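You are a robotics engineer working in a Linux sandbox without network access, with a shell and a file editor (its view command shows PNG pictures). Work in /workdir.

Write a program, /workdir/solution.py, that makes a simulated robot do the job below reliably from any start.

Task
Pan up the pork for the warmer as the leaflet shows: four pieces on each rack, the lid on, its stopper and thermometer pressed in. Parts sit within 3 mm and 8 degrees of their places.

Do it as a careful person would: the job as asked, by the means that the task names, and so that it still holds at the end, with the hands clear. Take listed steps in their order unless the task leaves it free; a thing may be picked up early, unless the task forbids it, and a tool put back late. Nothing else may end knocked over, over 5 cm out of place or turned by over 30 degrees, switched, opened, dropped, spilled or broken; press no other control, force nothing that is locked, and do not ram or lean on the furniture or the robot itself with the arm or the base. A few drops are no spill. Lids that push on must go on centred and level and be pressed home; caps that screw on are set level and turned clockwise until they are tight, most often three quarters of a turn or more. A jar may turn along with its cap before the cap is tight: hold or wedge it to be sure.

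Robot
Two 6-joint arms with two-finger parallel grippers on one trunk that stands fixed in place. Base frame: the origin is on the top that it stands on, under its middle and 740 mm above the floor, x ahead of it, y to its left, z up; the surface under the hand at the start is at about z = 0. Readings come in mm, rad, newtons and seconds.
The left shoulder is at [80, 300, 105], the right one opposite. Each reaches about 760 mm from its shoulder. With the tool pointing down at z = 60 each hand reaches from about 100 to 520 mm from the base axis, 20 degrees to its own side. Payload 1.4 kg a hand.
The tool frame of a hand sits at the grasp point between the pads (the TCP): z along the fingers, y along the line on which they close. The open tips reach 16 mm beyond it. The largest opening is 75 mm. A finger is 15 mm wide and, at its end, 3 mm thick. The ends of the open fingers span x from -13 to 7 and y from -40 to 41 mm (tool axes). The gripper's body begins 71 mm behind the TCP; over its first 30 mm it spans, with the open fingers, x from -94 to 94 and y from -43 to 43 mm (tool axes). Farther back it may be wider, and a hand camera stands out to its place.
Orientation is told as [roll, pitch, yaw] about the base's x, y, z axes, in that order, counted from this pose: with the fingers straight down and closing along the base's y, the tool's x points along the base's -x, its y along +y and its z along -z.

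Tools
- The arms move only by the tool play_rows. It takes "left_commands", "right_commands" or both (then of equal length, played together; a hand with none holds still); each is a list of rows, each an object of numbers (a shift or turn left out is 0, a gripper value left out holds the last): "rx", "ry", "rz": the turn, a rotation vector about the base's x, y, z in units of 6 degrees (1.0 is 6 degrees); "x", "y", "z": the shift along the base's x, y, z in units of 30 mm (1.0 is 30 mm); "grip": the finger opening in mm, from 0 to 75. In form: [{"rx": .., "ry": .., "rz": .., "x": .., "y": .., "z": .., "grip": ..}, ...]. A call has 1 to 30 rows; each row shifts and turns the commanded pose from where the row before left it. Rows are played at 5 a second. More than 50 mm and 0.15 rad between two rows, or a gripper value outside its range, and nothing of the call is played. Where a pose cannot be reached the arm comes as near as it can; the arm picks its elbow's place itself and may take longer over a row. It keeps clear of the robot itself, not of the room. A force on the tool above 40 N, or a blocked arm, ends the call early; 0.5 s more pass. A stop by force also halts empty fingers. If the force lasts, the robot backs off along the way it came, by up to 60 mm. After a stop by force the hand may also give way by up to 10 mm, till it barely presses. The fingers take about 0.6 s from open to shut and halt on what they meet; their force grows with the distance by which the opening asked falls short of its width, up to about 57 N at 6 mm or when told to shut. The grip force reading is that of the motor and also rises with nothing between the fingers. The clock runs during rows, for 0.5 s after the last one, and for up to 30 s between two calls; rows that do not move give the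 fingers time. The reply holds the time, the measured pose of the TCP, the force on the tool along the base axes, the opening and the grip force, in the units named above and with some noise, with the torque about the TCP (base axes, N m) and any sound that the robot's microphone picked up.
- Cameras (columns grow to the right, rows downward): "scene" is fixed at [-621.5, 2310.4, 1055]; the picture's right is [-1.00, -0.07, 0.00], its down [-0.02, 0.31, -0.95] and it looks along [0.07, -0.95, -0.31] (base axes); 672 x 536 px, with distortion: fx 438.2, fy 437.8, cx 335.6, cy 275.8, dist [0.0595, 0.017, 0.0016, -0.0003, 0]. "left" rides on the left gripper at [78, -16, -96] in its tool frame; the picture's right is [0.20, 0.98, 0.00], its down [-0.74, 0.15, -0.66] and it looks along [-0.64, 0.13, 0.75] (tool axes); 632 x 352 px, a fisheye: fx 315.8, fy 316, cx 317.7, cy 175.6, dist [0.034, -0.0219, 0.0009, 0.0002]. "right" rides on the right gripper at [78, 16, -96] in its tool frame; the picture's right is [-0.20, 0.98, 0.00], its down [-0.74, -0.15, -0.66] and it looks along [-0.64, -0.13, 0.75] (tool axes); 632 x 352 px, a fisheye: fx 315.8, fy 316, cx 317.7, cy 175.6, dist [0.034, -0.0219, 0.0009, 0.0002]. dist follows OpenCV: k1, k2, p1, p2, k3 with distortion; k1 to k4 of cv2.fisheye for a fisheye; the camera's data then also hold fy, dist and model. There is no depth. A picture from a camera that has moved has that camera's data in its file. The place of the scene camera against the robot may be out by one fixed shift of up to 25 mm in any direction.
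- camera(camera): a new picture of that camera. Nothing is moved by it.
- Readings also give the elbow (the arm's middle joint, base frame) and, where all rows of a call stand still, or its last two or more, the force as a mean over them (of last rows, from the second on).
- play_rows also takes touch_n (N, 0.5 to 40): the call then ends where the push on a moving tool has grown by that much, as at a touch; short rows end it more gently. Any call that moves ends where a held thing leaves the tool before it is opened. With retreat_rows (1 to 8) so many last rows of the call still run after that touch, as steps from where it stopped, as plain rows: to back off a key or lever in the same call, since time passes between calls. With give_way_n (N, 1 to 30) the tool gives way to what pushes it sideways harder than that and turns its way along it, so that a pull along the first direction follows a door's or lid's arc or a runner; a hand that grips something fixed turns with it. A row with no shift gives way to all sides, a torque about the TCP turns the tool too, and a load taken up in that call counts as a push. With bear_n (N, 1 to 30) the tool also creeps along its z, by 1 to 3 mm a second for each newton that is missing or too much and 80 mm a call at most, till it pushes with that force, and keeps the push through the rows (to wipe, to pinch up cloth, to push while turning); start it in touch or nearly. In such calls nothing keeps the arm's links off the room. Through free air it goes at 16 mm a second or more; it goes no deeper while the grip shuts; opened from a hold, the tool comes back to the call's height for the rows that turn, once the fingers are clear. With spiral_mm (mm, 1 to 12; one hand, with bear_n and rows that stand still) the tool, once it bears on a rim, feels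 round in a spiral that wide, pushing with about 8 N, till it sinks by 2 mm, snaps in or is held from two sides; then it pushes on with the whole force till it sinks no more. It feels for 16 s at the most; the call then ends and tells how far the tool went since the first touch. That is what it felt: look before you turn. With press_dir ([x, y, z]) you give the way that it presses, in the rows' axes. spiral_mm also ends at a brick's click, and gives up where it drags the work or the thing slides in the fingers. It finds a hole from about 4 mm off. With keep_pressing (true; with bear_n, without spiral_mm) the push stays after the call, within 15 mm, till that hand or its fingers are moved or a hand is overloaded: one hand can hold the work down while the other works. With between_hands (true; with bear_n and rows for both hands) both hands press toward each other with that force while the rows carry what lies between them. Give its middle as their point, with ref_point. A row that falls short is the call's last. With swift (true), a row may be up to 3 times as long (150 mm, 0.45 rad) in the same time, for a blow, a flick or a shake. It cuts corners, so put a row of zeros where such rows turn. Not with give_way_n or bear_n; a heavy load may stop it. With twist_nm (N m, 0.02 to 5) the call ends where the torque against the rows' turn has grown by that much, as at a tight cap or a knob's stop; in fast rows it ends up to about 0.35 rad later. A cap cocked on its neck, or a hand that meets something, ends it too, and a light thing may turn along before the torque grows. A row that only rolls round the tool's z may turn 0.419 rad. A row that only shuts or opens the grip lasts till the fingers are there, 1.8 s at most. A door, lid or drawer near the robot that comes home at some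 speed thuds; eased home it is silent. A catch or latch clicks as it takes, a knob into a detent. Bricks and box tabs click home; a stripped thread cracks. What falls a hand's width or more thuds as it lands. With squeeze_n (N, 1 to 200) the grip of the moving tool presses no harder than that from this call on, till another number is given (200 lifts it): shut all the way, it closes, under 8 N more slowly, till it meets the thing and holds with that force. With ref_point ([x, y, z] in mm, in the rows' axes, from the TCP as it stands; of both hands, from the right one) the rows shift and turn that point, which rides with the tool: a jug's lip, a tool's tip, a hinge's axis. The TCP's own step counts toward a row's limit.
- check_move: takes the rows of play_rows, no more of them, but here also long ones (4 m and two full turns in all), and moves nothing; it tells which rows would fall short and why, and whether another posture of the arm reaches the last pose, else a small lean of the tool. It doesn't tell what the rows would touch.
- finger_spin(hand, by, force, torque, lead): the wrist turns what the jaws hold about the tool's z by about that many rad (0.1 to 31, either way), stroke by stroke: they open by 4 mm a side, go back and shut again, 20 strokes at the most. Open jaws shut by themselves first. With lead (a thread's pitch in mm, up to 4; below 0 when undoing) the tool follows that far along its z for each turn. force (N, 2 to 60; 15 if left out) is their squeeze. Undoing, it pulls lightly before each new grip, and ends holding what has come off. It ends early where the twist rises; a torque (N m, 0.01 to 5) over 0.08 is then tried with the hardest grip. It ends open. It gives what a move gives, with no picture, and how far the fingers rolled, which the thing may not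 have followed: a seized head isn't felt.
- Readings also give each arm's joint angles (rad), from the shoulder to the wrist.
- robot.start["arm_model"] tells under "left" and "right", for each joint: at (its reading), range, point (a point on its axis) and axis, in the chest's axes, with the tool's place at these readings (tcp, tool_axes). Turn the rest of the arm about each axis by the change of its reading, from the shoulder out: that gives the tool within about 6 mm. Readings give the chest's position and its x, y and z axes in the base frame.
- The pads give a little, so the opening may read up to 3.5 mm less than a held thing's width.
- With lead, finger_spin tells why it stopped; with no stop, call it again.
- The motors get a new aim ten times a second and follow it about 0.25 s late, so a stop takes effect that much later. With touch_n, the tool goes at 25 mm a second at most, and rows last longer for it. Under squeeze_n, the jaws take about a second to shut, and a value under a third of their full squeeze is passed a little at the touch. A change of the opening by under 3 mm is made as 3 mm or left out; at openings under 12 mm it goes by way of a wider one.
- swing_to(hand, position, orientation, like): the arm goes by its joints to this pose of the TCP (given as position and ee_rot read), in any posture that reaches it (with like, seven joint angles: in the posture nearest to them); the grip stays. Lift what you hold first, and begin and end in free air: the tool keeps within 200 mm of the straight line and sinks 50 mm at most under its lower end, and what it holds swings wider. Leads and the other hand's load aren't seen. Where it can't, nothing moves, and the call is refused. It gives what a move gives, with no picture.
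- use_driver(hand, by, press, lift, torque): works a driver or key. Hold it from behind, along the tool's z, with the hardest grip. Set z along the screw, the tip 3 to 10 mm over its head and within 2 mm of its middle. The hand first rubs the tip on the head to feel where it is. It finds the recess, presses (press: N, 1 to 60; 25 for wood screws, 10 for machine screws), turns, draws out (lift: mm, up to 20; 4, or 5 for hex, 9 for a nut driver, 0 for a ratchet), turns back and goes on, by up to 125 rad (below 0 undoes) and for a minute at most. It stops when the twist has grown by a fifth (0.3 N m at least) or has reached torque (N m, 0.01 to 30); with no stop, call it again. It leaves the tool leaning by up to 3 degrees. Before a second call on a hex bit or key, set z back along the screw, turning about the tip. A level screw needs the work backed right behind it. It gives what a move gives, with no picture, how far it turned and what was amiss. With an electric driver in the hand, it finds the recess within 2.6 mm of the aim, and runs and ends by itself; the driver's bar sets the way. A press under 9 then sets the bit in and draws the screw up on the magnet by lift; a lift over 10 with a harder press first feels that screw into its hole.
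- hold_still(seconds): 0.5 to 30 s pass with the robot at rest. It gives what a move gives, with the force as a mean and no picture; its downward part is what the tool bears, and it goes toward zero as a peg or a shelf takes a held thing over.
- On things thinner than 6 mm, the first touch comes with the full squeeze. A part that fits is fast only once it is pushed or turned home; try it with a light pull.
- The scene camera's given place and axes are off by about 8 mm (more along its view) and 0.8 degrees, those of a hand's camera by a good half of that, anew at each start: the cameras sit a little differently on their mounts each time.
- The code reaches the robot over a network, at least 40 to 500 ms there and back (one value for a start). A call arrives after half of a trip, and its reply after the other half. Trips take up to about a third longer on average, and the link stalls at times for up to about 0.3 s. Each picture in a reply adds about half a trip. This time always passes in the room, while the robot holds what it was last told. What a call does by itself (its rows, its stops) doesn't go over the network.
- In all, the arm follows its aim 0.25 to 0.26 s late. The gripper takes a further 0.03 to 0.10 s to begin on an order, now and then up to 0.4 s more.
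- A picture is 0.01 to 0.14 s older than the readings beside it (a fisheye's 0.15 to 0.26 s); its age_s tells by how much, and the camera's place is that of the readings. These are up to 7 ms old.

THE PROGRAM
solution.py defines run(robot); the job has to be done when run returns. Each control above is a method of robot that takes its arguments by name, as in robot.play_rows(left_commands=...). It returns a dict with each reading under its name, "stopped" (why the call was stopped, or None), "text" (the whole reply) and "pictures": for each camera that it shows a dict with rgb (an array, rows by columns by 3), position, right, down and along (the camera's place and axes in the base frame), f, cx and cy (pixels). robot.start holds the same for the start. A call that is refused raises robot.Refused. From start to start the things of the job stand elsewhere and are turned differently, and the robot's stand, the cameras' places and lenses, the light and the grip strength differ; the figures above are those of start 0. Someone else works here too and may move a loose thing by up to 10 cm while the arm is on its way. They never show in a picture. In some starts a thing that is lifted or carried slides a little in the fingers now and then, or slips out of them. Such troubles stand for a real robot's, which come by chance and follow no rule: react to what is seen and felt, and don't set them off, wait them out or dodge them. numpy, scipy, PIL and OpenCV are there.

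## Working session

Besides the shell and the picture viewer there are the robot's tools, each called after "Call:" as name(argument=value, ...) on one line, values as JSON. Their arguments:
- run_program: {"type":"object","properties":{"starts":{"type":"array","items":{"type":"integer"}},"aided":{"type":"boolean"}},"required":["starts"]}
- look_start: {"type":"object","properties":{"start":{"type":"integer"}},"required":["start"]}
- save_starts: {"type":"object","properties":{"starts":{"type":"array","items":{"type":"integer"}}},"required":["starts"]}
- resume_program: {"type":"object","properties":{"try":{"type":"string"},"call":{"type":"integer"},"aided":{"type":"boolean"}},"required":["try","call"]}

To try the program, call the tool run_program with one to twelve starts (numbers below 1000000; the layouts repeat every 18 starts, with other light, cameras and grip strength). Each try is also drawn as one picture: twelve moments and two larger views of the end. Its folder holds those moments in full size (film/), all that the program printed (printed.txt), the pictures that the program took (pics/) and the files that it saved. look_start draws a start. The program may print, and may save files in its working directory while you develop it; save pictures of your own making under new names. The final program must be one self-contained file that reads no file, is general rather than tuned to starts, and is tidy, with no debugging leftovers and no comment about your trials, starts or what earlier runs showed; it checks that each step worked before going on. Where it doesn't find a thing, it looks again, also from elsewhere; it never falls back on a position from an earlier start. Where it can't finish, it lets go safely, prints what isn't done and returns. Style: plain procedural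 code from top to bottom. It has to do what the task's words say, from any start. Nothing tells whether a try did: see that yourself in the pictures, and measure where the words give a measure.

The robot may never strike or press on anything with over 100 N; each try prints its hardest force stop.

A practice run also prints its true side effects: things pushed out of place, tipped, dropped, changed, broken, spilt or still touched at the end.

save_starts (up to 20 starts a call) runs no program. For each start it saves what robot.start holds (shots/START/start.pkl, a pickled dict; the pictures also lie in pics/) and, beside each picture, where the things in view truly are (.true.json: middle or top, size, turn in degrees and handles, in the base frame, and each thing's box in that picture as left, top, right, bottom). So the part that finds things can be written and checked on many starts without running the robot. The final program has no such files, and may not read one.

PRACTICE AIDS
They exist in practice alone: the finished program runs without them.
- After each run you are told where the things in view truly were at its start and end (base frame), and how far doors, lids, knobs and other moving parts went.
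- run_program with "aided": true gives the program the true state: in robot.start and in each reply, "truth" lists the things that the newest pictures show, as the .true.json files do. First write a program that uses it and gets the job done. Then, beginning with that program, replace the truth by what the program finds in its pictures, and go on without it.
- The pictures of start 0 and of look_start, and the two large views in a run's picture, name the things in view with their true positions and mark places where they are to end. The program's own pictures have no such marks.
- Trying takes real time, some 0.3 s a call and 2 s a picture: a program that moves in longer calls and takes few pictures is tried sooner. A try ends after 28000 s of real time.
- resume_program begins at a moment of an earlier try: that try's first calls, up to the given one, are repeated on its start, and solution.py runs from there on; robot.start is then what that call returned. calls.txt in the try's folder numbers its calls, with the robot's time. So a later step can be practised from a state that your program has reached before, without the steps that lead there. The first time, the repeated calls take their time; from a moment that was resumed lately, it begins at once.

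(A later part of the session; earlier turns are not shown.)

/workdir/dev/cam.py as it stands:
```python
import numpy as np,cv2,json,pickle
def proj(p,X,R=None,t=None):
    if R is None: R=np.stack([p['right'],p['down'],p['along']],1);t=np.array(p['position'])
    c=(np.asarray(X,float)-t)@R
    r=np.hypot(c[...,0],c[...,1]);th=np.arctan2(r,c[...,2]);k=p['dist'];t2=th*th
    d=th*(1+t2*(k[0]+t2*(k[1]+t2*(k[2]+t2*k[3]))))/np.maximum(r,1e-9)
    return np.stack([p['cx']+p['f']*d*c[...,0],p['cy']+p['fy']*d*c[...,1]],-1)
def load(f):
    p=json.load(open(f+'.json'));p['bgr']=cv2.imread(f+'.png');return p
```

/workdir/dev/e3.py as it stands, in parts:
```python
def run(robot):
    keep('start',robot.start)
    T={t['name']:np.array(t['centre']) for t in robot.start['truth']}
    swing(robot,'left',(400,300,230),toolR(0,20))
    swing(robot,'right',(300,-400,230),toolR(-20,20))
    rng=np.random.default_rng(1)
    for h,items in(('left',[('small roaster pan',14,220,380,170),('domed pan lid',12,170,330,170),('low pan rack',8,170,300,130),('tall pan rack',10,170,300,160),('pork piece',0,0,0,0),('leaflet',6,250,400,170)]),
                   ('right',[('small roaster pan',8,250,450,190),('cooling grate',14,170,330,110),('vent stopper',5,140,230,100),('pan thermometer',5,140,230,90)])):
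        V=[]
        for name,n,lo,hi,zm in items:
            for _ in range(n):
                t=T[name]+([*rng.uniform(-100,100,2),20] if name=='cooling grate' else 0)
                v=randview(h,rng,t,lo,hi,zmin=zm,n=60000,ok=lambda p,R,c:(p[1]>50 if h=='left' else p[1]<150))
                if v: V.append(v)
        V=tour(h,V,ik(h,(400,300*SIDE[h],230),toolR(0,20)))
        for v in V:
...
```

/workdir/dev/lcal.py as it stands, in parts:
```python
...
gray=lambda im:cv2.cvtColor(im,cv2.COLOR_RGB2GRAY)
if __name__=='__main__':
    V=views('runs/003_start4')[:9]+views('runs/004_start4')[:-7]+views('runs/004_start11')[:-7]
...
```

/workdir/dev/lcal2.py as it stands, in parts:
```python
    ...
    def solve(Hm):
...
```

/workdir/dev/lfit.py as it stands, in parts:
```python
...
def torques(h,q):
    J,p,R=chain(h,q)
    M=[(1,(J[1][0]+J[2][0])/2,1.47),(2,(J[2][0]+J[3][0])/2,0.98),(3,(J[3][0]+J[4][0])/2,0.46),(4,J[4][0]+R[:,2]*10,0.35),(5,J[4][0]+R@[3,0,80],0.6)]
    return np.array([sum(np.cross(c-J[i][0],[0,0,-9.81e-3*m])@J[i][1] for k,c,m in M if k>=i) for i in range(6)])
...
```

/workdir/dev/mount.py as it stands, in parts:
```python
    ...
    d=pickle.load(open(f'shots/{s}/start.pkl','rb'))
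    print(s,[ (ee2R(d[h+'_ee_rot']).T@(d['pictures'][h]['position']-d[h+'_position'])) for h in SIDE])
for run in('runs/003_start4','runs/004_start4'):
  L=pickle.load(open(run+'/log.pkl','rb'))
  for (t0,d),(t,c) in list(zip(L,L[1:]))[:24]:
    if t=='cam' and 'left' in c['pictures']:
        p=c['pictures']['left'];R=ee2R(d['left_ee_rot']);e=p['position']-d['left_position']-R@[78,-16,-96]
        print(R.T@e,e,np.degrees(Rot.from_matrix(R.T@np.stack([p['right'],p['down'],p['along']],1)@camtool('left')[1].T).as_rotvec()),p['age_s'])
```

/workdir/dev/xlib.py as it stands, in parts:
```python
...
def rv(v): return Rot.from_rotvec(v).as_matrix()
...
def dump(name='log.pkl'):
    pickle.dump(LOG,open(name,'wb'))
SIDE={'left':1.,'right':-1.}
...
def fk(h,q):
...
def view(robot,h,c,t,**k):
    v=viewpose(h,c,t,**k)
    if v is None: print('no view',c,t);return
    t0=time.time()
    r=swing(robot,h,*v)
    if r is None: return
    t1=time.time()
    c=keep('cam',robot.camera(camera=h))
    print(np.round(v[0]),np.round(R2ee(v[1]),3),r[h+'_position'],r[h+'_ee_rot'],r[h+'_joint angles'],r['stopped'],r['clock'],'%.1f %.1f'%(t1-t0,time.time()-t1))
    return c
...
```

```bash
cd /workdir; cat > dev/data.py <<'E'
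import sys;sys.path.insert(0,'dev')
from cam import *
from xlib import *
np.set_printoptions(precision=2,suppress=True,linewidth=200)
def getviews(run):
    L=pickle.load(open(run+'/log.pkl','rb'));out=[];truth={}
    for tag,d in L:
        if 'left_position' in d: prev=d
        for h,p in d['pictures'].items():
            if h=='scene': continue
            out.append(dict(h=h,p=p,q=np.delete(prev[h+'_joint angles'],2),w=prev[h+'_grip_width'],truth=d.get('truth',[])))
    return out
if __name__=='__main__':
    V=getviews('runs/005_start4')
    ims=[]
    for i,v in enumerate(V[:52]):
        im=cv2.resize(v['p']['rgb'][...,::-1],None,fx=.42,fy=.42,interpolation=cv2.INTER_AREA);cv2.putText(im,str(i),(5,18),0,0.6,(0,255,255),1);ims.append(im)
    ims=ims[2:]+[ims[0]*0]*6
    cv2.imwrite('v/a.jpg',np.vstack([np.hstack(ims[i:i+7]) for i in range(0,56,7)]))
E
python3 dev/data.py
```

```text
(no output)
```

View /workdir/v/a.jpg

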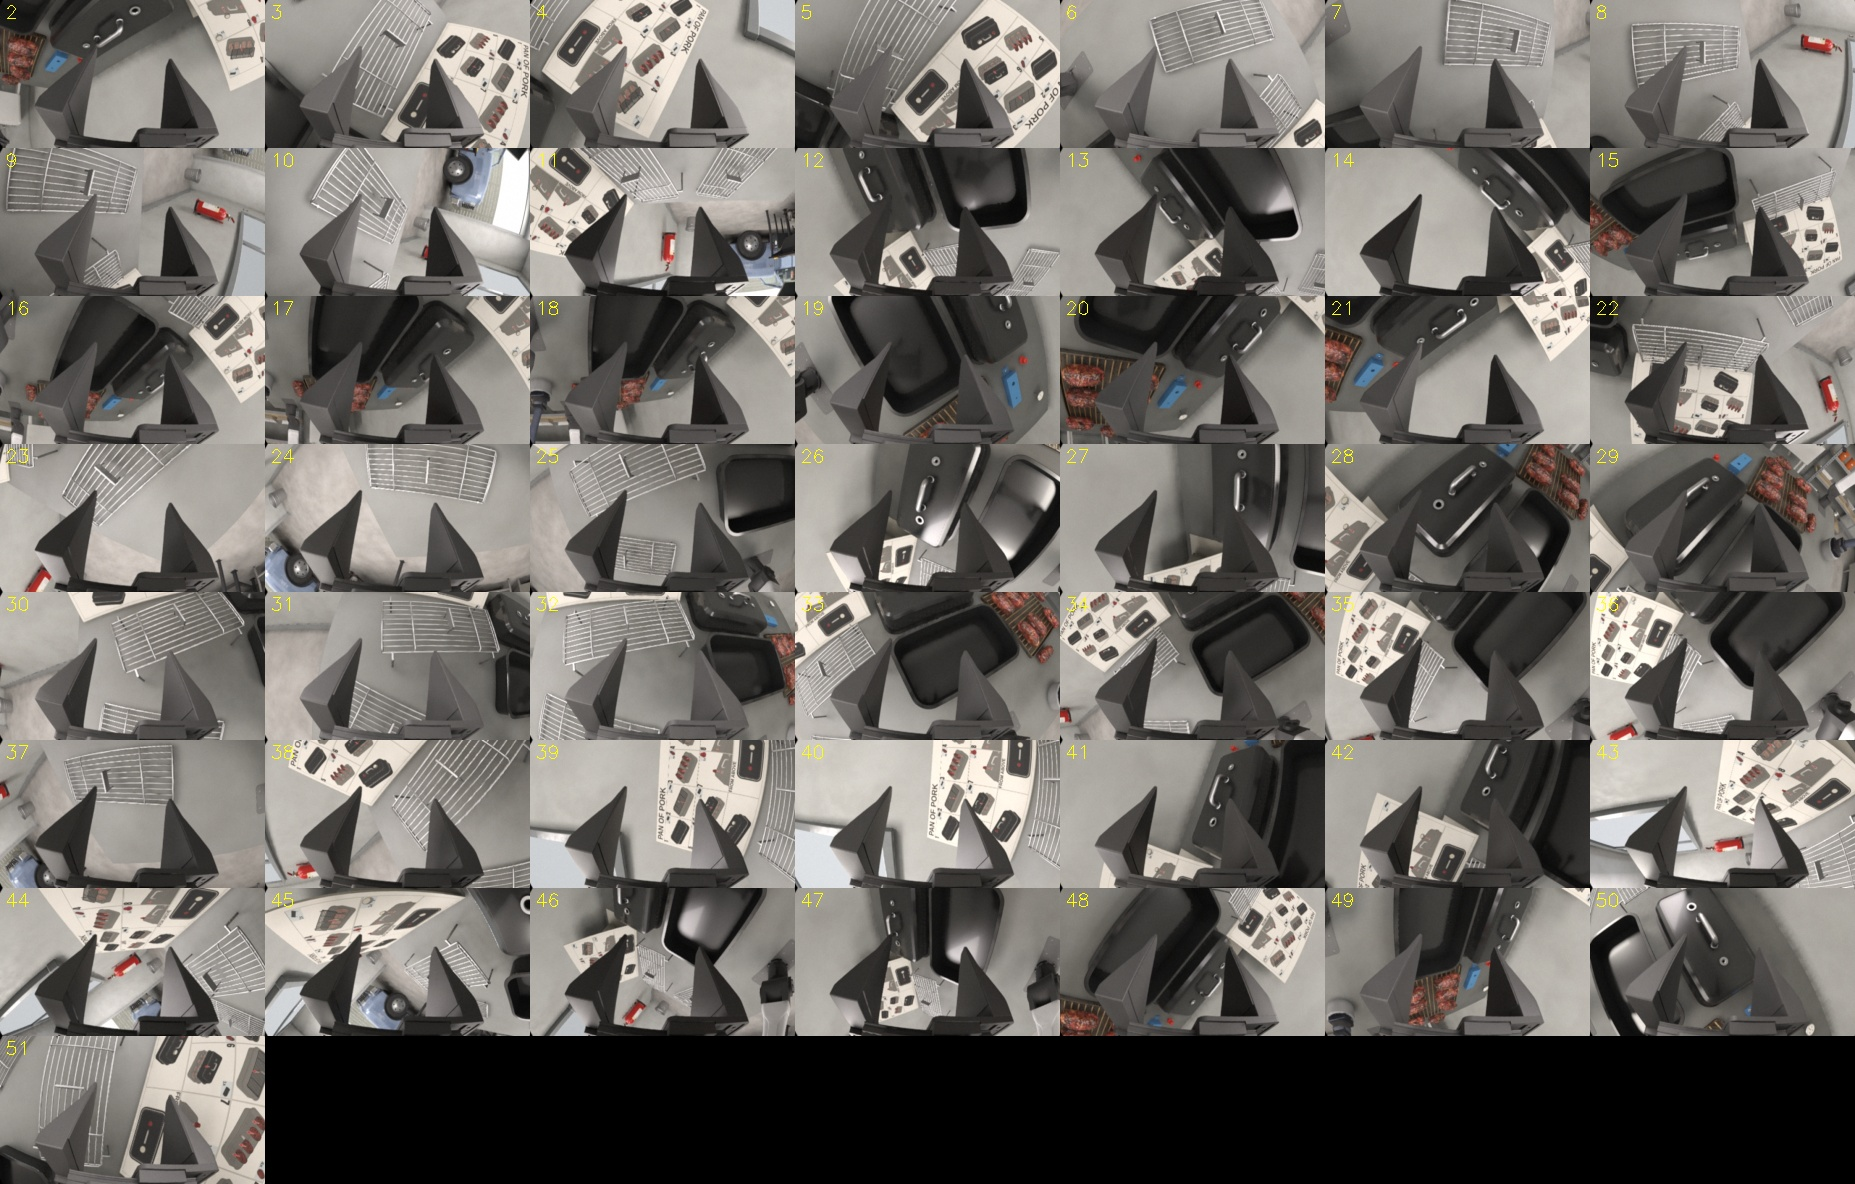

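```bash
cd /workdir; cat >> dev/data.py <<'E'
exec(open('dev/lfit.py').read().split("sc=420")[1].split("\n",1)[1].split("pc,Rc=camtool")[0])
def mount(h):
    s=SIDE[h];Rc=np.array([[0.2028*s,0.9792,0],[-0.7386,0.1529*s,-0.6566],[-0.643,0.1332*s,0.7542]]).T
    return np.array([78,-16.2*s,-96.3]),Rot.from_matrix(Rc).as_matrix()
def campose(v,P):
    pc,Rc=mount(v['h']);p,R=fk(v['h'],v['q']+np.radians(P['off']+P['grav']*torques(v['h'],v['q'])))
    return R@rv(np.radians(P['cam'][:3]))@Rc,p+R@(pc+P['cam'][3:])
def thing(v,name):
    t=[t for t in v['truth'] if t['name']==name][0];return np.array([*t['centre'][:2],0]),rv([0,0,np.radians(t['yaw'])])
def ortho(p,R,t,c,Ro,z,ex,ey,s=2,grid=20):
    u,w=np.meshgrid(np.arange(-ex,ex,1/s),-np.arange(-ey,ey,1/s));X=np.stack([u,w,u*0+z],-1)@Ro.T+c
    im=cv2.remap(p['rgb'],proj(p,X,R,t).astype(np.float32),None,cv2.INTER_CUBIC)[...,::-1].copy()
    if grid:
        for x in range(-(ex//grid)*grid,ex,grid):
            cv2.line(im,(int((x+ex)*s),0),(int((x+ex)*s),8 if x else 25),(0,255,255),1)
        for y in range(-(ey//grid)*grid,ey,grid):
            cv2.line(im,(0,int((ey-y)*s)),(8 if y else 25,int((ey-y)*s)),(0,255,255),1)
    return im
E
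cat > dev/t.py <<'E'
from data import *
V=getviews('runs/005_start4');P=pickle.load(open('dev/cal_start4.pkl','rb'))
def o(i,name,z,g=1):
    R,t=campose(V[i],P);t=t+[-4,-3,7];c,Ro=thing(V[0],name);im=ortho(V[i]['p'],R,t,c,Ro,z,170,105,s=1.85)
    return (255*(im/255)**g).astype(np.uint8)
L,T,Pn,Ld='low pan rack','tall pan rack','small roaster pan','domed pan lid'
rows=[[o(6,L,8),o(7,L,8),o(8,L,8)],[o(25,T,60),o(30,T,60),o(32,T,60)],[o(33,Pn,60,.6),o(34,Pn,60,.6),o(19,Pn,60,.6)],[o(26,Ld,80,.6),o(28,Ld,80,.6),o(50,Ld,80,.6)]]
cv2.imwrite('v/a.jpg',np.vstack([np.hstack(r) for r in rows]))
E
python3 dev/t.py
```

```text
(no output)
```

View /workdir/v/a.jpg

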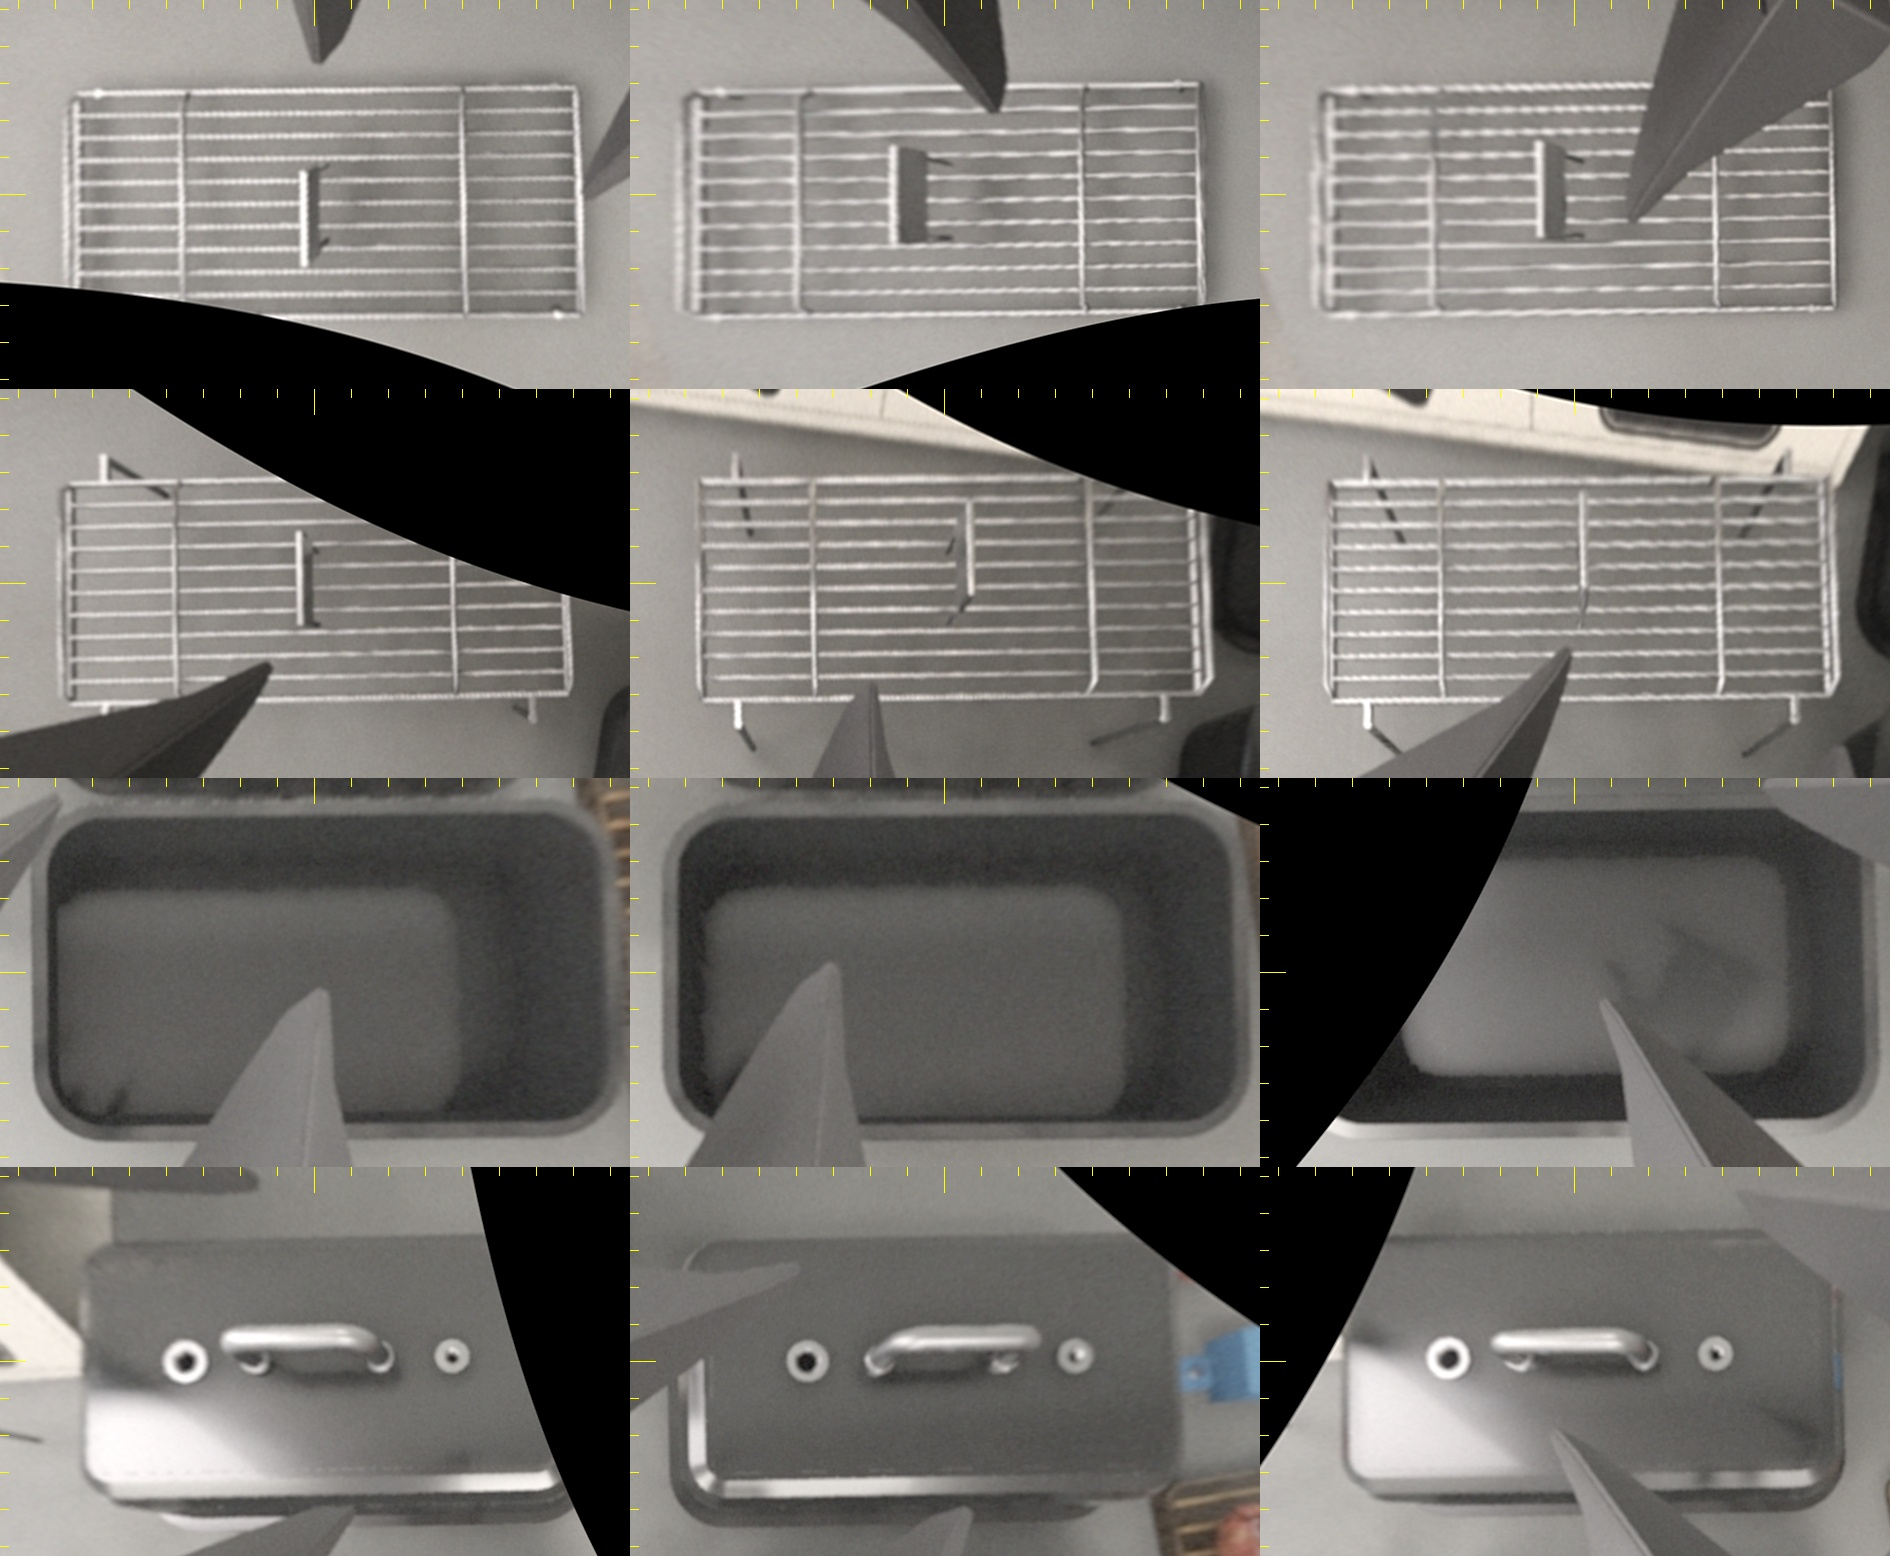

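```bash
cd /workdir; cat > dev/t.py <<'E'
from data import *
V=getviews('runs/005_start4')
def c(i,x,y,w=210,h=130,g=1):
    im=V[i]['p']['rgb'][y:y+h,x:x+w,::-1];im=cv2.resize(im,(630,390),interpolation=cv2.INTER_CUBIC);im=(255*(im/255)**g).astype(np.uint8);cv2.putText(im,str(i),(5,18),0,0.6,(0,255,255),1);return im
R=[i for i,v in enumerate(V) if v['h']=='right' and i>2]
P=dict(off=np.zeros(6),grav=np.zeros(6),cam=np.zeros(6))
out=[]
for name in('vent stopper','pan thermometer'):
    L=[]
    for i in R:
        Rm,t=campose(V[i],P);X=np.array([x for x in V[0]['truth'] if x['name']==name][0]['centre']);u=proj(V[i]['p'],X,Rm,t)
        if 60<u[0]<570 and 20<u[1]<130: L.append((np.linalg.norm(X-t),i,int(u[0])-70,max(int(u[1])-45,0)))
    out.append([c(i,x,y,140,87,.8) for d,i,x,y in sorted(L)[:3]])
rows=[[c(22,90,50,315,195),c(11,200,0,315,195),c(9,20,0,315,195)],[c(14,310,0,315,195,.5),c(20,260,0,315,195,.5),c(41,300,0,315,195,.5)]]+out
cv2.imwrite('v/a.jpg',np.vstack([np.hstack(r) for r in rows]))
E
python3 dev/t.py
```

```text
(no output)
```

View /workdir/v/a.jpg

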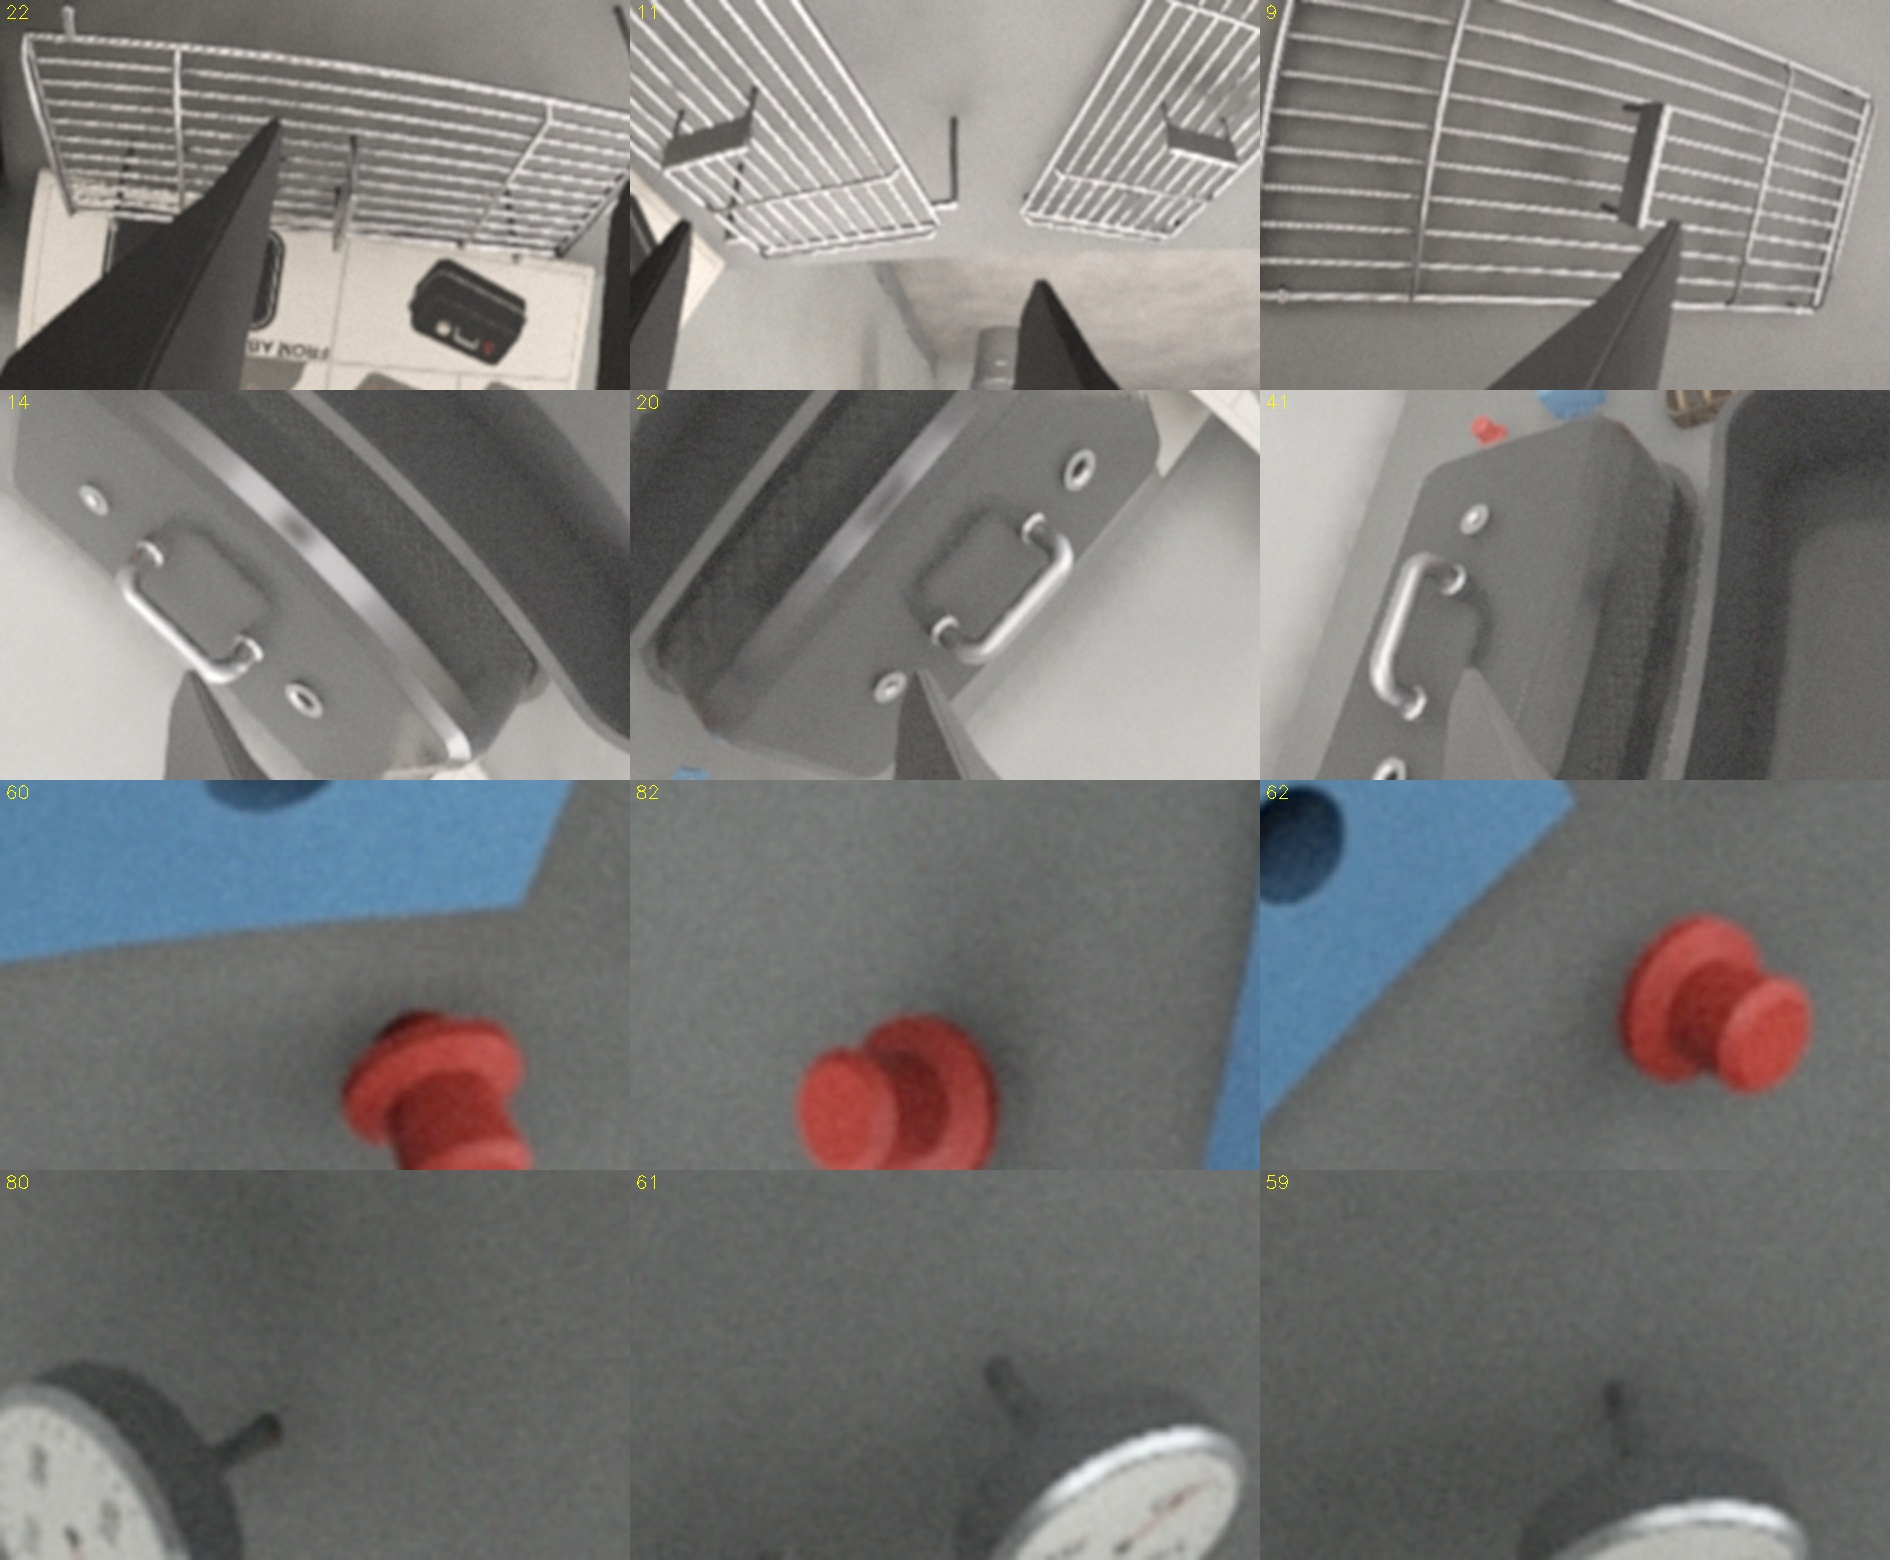

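```bash
cd /workdir; cat > dev/geo.py <<'E'
from data import *
from scipy.optimize import least_squares
K=dict(f=315.8,fy=316.,cx=317.7,cy=175.6,dist=[0.034,-0.0219,0.0009,0.0002])
def pj(X): return proj(K,X,np.eye(3),np.zeros(3))
def seg(a,b,n,r=0,pol=0,face=(0,0,0)):
    a,b=np.array(a,float),np.array(b,float);u=(np.arange(n)+.5)/n;t=(b-a)/np.linalg.norm(b-a)
    return np.c_[a+u[:,None]*(b-a),np.tile(np.r_[t,r,pol,face],(n,1))]
def arc(c,rad,a0,a1,n,r=0,pol=0,face=None):
    a=a0+(a1-a0)*(np.arange(n)+.5)/n;o=np.c_[np.cos(a),np.sin(a),a*0]
    F=o*0 if face is None else o*face[0]+[0,0,face[1]]
    return np.c_[c+rad*o,-o[:,1],o[:,0],a*0,a*0+r,a*0+pol,F]
def rrect(a,b,c,z,pol=0,face=None):
    out=[]
    for k,(sx,sy) in enumerate([(1,1),(-1,1),(-1,-1),(1,-1)]):
        out.append(arc(np.array([sx*(a-c),sy*(b-c),z]),c,k*np.pi/2,(k+1)*np.pi/2,5,0,pol,face))
    F=lambda x,y:(0,0,0) if face is None else (x*face[0],y*face[0],face[1])
    out+=[seg((a-c,b,z),(c-a,b,z),24,0,pol,F(0,1)),seg((c-a,-b,z),(a-c,-b,z),24,0,pol,F(0,-1)),seg((a,c-b,z),(a,b-c,z),12,0,pol,F(1,0)),seg((-a,b-c,z),(-a,c-b,z),12,0,pol,F(-1,0))]
    return np.vstack(out)
def match(g,mask,M,R,t,reach):
    # M rows: point, tangent, radius, polarity, facing; R,t: object -> camera
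    X=M[:,:3]@R.T+t;T=M[:,3:6]@R.T;d=np.linalg.norm(X,axis=1)
    u=pj(X);tt=pj(X+T*.5)-u;ln=np.linalg.norm(tt,axis=1);tt/=ln[:,None]+1e-9;n=np.c_[tt[:,1],-tt[:,0]]
    side=np.cross(X/d[:,None],T);side/=np.linalg.norm(side,axis=1)[:,None]+1e-9
    w=np.maximum(np.abs(((pj(X+side*M[:,6:7])-u)*n).sum(1)),0.9)
    ui=np.round(u).astype(int);ok=(X[:,2]>20)&(u[:,0]>8)&(u[:,0]<624)&(u[:,1]>6)&(u[:,1]<346)&(((M[:,8:11]@R.T)*X).sum(1)<=0)&(ln*d>40)
    ok[ok]=mask[ui[ok,1],ui[ok,0]]>0
    s=np.arange(-reach-.5,reach+.51,.5)
    def samp(o):
        P=(u[:,None]+(s[None]+np.reshape(o,(-1,1)))[...,None]*n[:,None]).astype(np.float32)
        return sum(cv2.remap(g,P+(k*tt[:,None]).astype(np.float32),None,cv2.INTER_LINEAR,borderMode=cv2.BORDER_REPLICATE) for k in(-1.5,0,1.5))/3
    bar=M[:,6]>0;w=np.where(bar,w,0)
    e1=samp(-w+.8)-samp(-w-.8);e2=samp(w+.8)-samp(w-.8)
    pol=M[:,7:8]
    r=np.where(bar[:,None],(e1-e2)*np.where(pol==0,1,pol)/2-np.abs(e1+e2)*.25,np.where(pol==0,np.abs(e1),e1*pol))
    pk=(r[:,1:-1]>=r[:,:-2])&(r[:,1:-1]>r[:,2:])
    sc=np.where(pk,np.tanh(r[:,1:-1]/.15)*(1-.5*(s[1:-1]/(reach+.5))**2),-1);k=sc.argmax(1)+1;i=np.arange(len(M))
    a,b,c=r[i,k-1],r[i,k],r[i,k+1];off=s[k]+.25*(a-c)/np.minimum(a-2*b+c,-1e-6)
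    good=ok&(sc.max(1)>.2)
    return ok,good,u+n*off[:,None],n,b
def logimg(rgb): return cv2.GaussianBlur(np.log(rgb.astype(np.float32).mean(2)+12),(0,0),.7)
def fingermask(h):
    m=np.ones((352,632),np.uint8)
    P=np.array([(220,105),(238,105),(205,315),(315,330),(325,300),(380,298),(395,135),(412,135),(470,220),(525,290),(525,352),(120,352),(120,300),(75,255),(95,215)])
    if h=='right': P=np.c_[633-P[:,0],P[:,1]+10]
    cv2.fillPoly(m,[P],0);return cv2.erode(m,np.ones((11,11)))
def rack(G,k):
    z=G[k+'z'];a=G[k+'a'];b=G[k+'b'];out=[]
    for y in np.linspace(-b,b,11): out.append(seg((-a+8,y,z),(a-8,y,z),12,1.5 if abs(y)>b-1 else 1.1))
    for s in(1,-1):
        out+=[seg((s*G[k+'d'],-b+4,G[k+'dz']),(s*G[k+'d'],b-4,G[k+'dz']),20,1.5),seg((s*G[k+'e'],-b+4,G[k+'ez']),(s*G[k+'e'],b-4,G[k+'ez']),20,1.5),seg((s*a,-b,z),(s*a,b,z),20,1.5)]
    out.append(seg((0,-22,G[k+'t']),(0,22,G[k+'t']),14,2))
    return np.vstack(out)
def models(G):
    lid=[arc(np.array([-G['g1'],0,G['gz']]),G['g1r'],0,2*np.pi,20,0,-1),arc(np.array([G['g2'],0,G['gz']]),G['g2r'],0,2*np.pi,16,0,-1),arc(np.array([-G['g1'],0,G['gz']]),G['h1r'],0,2*np.pi,12,0,1),
         seg((-22,0,G['hz']),(22,0,G['hz']),10,G['hr']),
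         rrect(G['ta'],G['tb'],G['tc'],G['tz'],0),rrect(G['sa'],G['sb'],G['sc'],G['sz'],0,(1,0.8)),rrect(G['fa'],G['fb'],G['fc'],G['fz'],0,(1,0.1))]
    return {'small roaster pan':np.vstack([rrect(G['ia'],G['ib'],G['ic'],G['iz'],1),rrect(G['oa'],G['ob'],G['oc'],G['oz'],0)]),'low pan rack':rack(G,'l'),'tall pan rack':rack(G,'T'),'domed pan lid':np.vstack(lid)}
G=dict(ia=150,ib=84,ic=31,iz=60,oa=158,ob=92,oc=39,oz=60,lz=6.5,la=134.5,lb=60,ld=75,ldz=14,le=134.5,lez=14,lt=40,Tz=58.5,Ta=134.5,Tb=60,Td=75,Tdz=66,Te=134.5,Tez=66,Tt=92,
  g1=72,g2=72,gz=82,g1r=11.5,g2r=9.5,h1r=5,hz=108,hr=5,ta=130,tb=62,tc=15,tz=80,sa=140,sb=72,sc=25,sz=72,fa=157,fb=91,fc=38,fz=8)
def draw(v,R,t,Ms,sc=2):
    im=cv2.resize((255*(v['p']['rgb'][...,::-1]/255)**.6).astype(np.uint8),None,fx=sc,fy=sc,interpolation=cv2.INTER_CUBIC)
    for M,Ro,c in Ms:
        X=(M[:,:3]@Ro.T+c-t)@R;ok=(((M[:,8:11]@Ro.T@R)*X).sum(1)<=0)&(X[:,2]>0)
        for u in pj(X[ok]): cv2.circle(im,tuple(np.round(((u+.5)*sc-.5)*8).astype(int)),8,(0,255,0),-1,cv2.LINE_AA,3)
    return im
E
cat > dev/ba.py <<'E'
from geo import *
import os
V=getviews('runs/005_start4');V=[v for v in V if v['w']>74]
for v in V: v['g']=logimg(v['p']['rgb']);v['mask']=fingermask(v['h'])
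V=[v for v in V if v['h']=='left']
P=pickle.load(open('dev/cal_start4.pkl','rb'))
names=list(models(G));O0={n:thing(V[0],n) for n in names};keys=list(G)
x=np.r_[P['off'],P['cam'],P['grav'],[0,0,0,-4,-3,7],np.zeros(12),np.zeros(len(keys))]
sig=np.r_[[3]*6,[.4]*3,[4]*3,[.01,.1,.1,.5,1,2],[1]*3,[8]*3,[.3,.3,.3]*4,[3]*len(keys)]
sig[36+keys.index('oz')]=sig[36+keys.index('oa')]=sig[36+keys.index('ob')]=.2
def unpack(x):
    C=dict(off=x[:6],cam=x[6:12],grav=x[12:18]);B=rv(np.radians(x[18:21]))
    cams=[(B@R,B@(t-[60,300,0])+[60,300,0]+x[21:24]) for R,t in(campose(v,C) for v in V)]
    O={n:(O0[n][0]+[*x[24+3*i:26+3*i],0],O0[n][1]@rv([0,0,np.radians(x[26+3*i])])) for i,n in enumerate(names)}
    return cams,O,{k:G[k]+d for k,d in zip(keys,x[36:])}
for reach in(5,4,4,3,3,2,2,2):
    cams,O,Gx=unpack(x);Ms=models(Gx);obs=[]
    for i,v in enumerate(V):
        R,t=cams[i]
        for n in names:
            c,Ro=O[n]
            if np.linalg.norm(c-t)>400: continue
            ok,good,m,nn,st=match(v['g'],v['mask'],Ms[n],R.T@Ro,R.T@(c-t),reach)
            if good.sum()>20: obs.append((i,n,good,m[good],nn[good]))
    def res(x):
        cams,O,Gx=unpack(x);Ms=models(Gx)
        return np.concatenate([((pj((Ms[n][k,:3]@O[n][1].T+O[n][0]-cams[i][1])@cams[i][0])-m)*nn).sum(1) for i,n,k,m,nn in obs])
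    f0=res(x);J=np.stack([(res(x+e*1e-3)-f0)/1e-3 for e in np.eye(len(x))],1);dx=x*0
    for _ in range(10):
        w=.3/(1+((f0+J@dx)/(reach/4))**2);H=J.T@(J*w[:,None])+np.diag(1/sig**2);dx=-np.linalg.solve(H,J.T@(w*f0)+x/sig**2)
    x+=dx;print(reach,len(f0),np.median(np.abs(f0)),np.median(np.abs(res(x))))
print(x[:6],x[6:12],x[12:18],x[18:24],x[24:36]);cams,O,Gx=unpack(x);print({k:round(float(v),1) for k,v in Gx.items()})
Ms=models(Gx);pickle.dump((x,Gx,cams,O),open('dev/ba.pkl','wb'))
sel=[20,28,11,34,26,41];ims=[draw(V[i-1],*cams[i-1],[(Ms[n],O[n][1],O[n][0]) for n in names],1.5) for i in sel]
cv2.imwrite('v/a.jpg',np.vstack([np.hstack(ims[i:i+2]) for i in(0,2,4)]),[1,93])
E
time python3 dev/ba.py
```

```text
5 7338 1.9759543561029296 0.6837322036754871
4 7844 0.704080426491404 0.6193618394159541
4 8187 0.6420536039710628 0.5764099105049252
3 8178 0.5588225889382785 0.5277933677029005
3 8154 0.5273913579942372 0.5225544179779109
2 7786 0.4898830126990879 0.4761619502366622
2 7811 0.4784485108578641 0.4761848605177071
2 7769 0.4739804438864054 0.4722546733091019
[-0.56  0.59 -0.35 -1.55 -2.44  1.49] [ 0.06  0.06 -0.04 -4.17  1.13 -1.91] [0.   0.03 0.05 0.47 0.56 0.46] [ 0.02 -1.22  0.06 -4.86  3.97 -0.83] [ 0.32 -0.45 -0.05 -0.12  0.44 -0.17 -0.01  0.18  0.22 -0.18 -0.17  0.26]
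{'ia': 156.0, 'ib': 90.5, 'ic': 35.3, 'iz': 61.8, 'oa': 157.9, 'ob': 92.2, 'oc': 40.8, 'oz': 60.0, 'lz': 7.6, 'la': 134.5, 'lb': 60.5, 'ld': 73.8, 'ldz': 15.1, 'le': 134.5, 'lez': 15.2, 'lt': 40.5, 'Tz': 61.4, 'Ta': 134.2, 'Tb': 60.0, 'Td': 73.3, 'Tdz': 68.3, 'Te': 134.0, 'Tez': 68.4, 'Tt': 93.4, 'g1': 74.1, 'g2': 72.9, 'gz': 79.2, 'g1r': 4.6, 'g2r': 13.0, 'h1r': 11.3, 'hz': 108.4, 'hr': 5.0, 'ta': 130.5, 'tb': 64.5, 'tc': 13.1, 'tz': 76.5, 'sa': 140.0, 'sb': 73.9, 'sc': 24.4, 'sz': 71.9, 'fa': 156.9, 'fb': 90.6, 'fc': 39.4, 'fz': 7.4}
real	0m22.214s
user	0m23.131s
sys	0m0.224s
```

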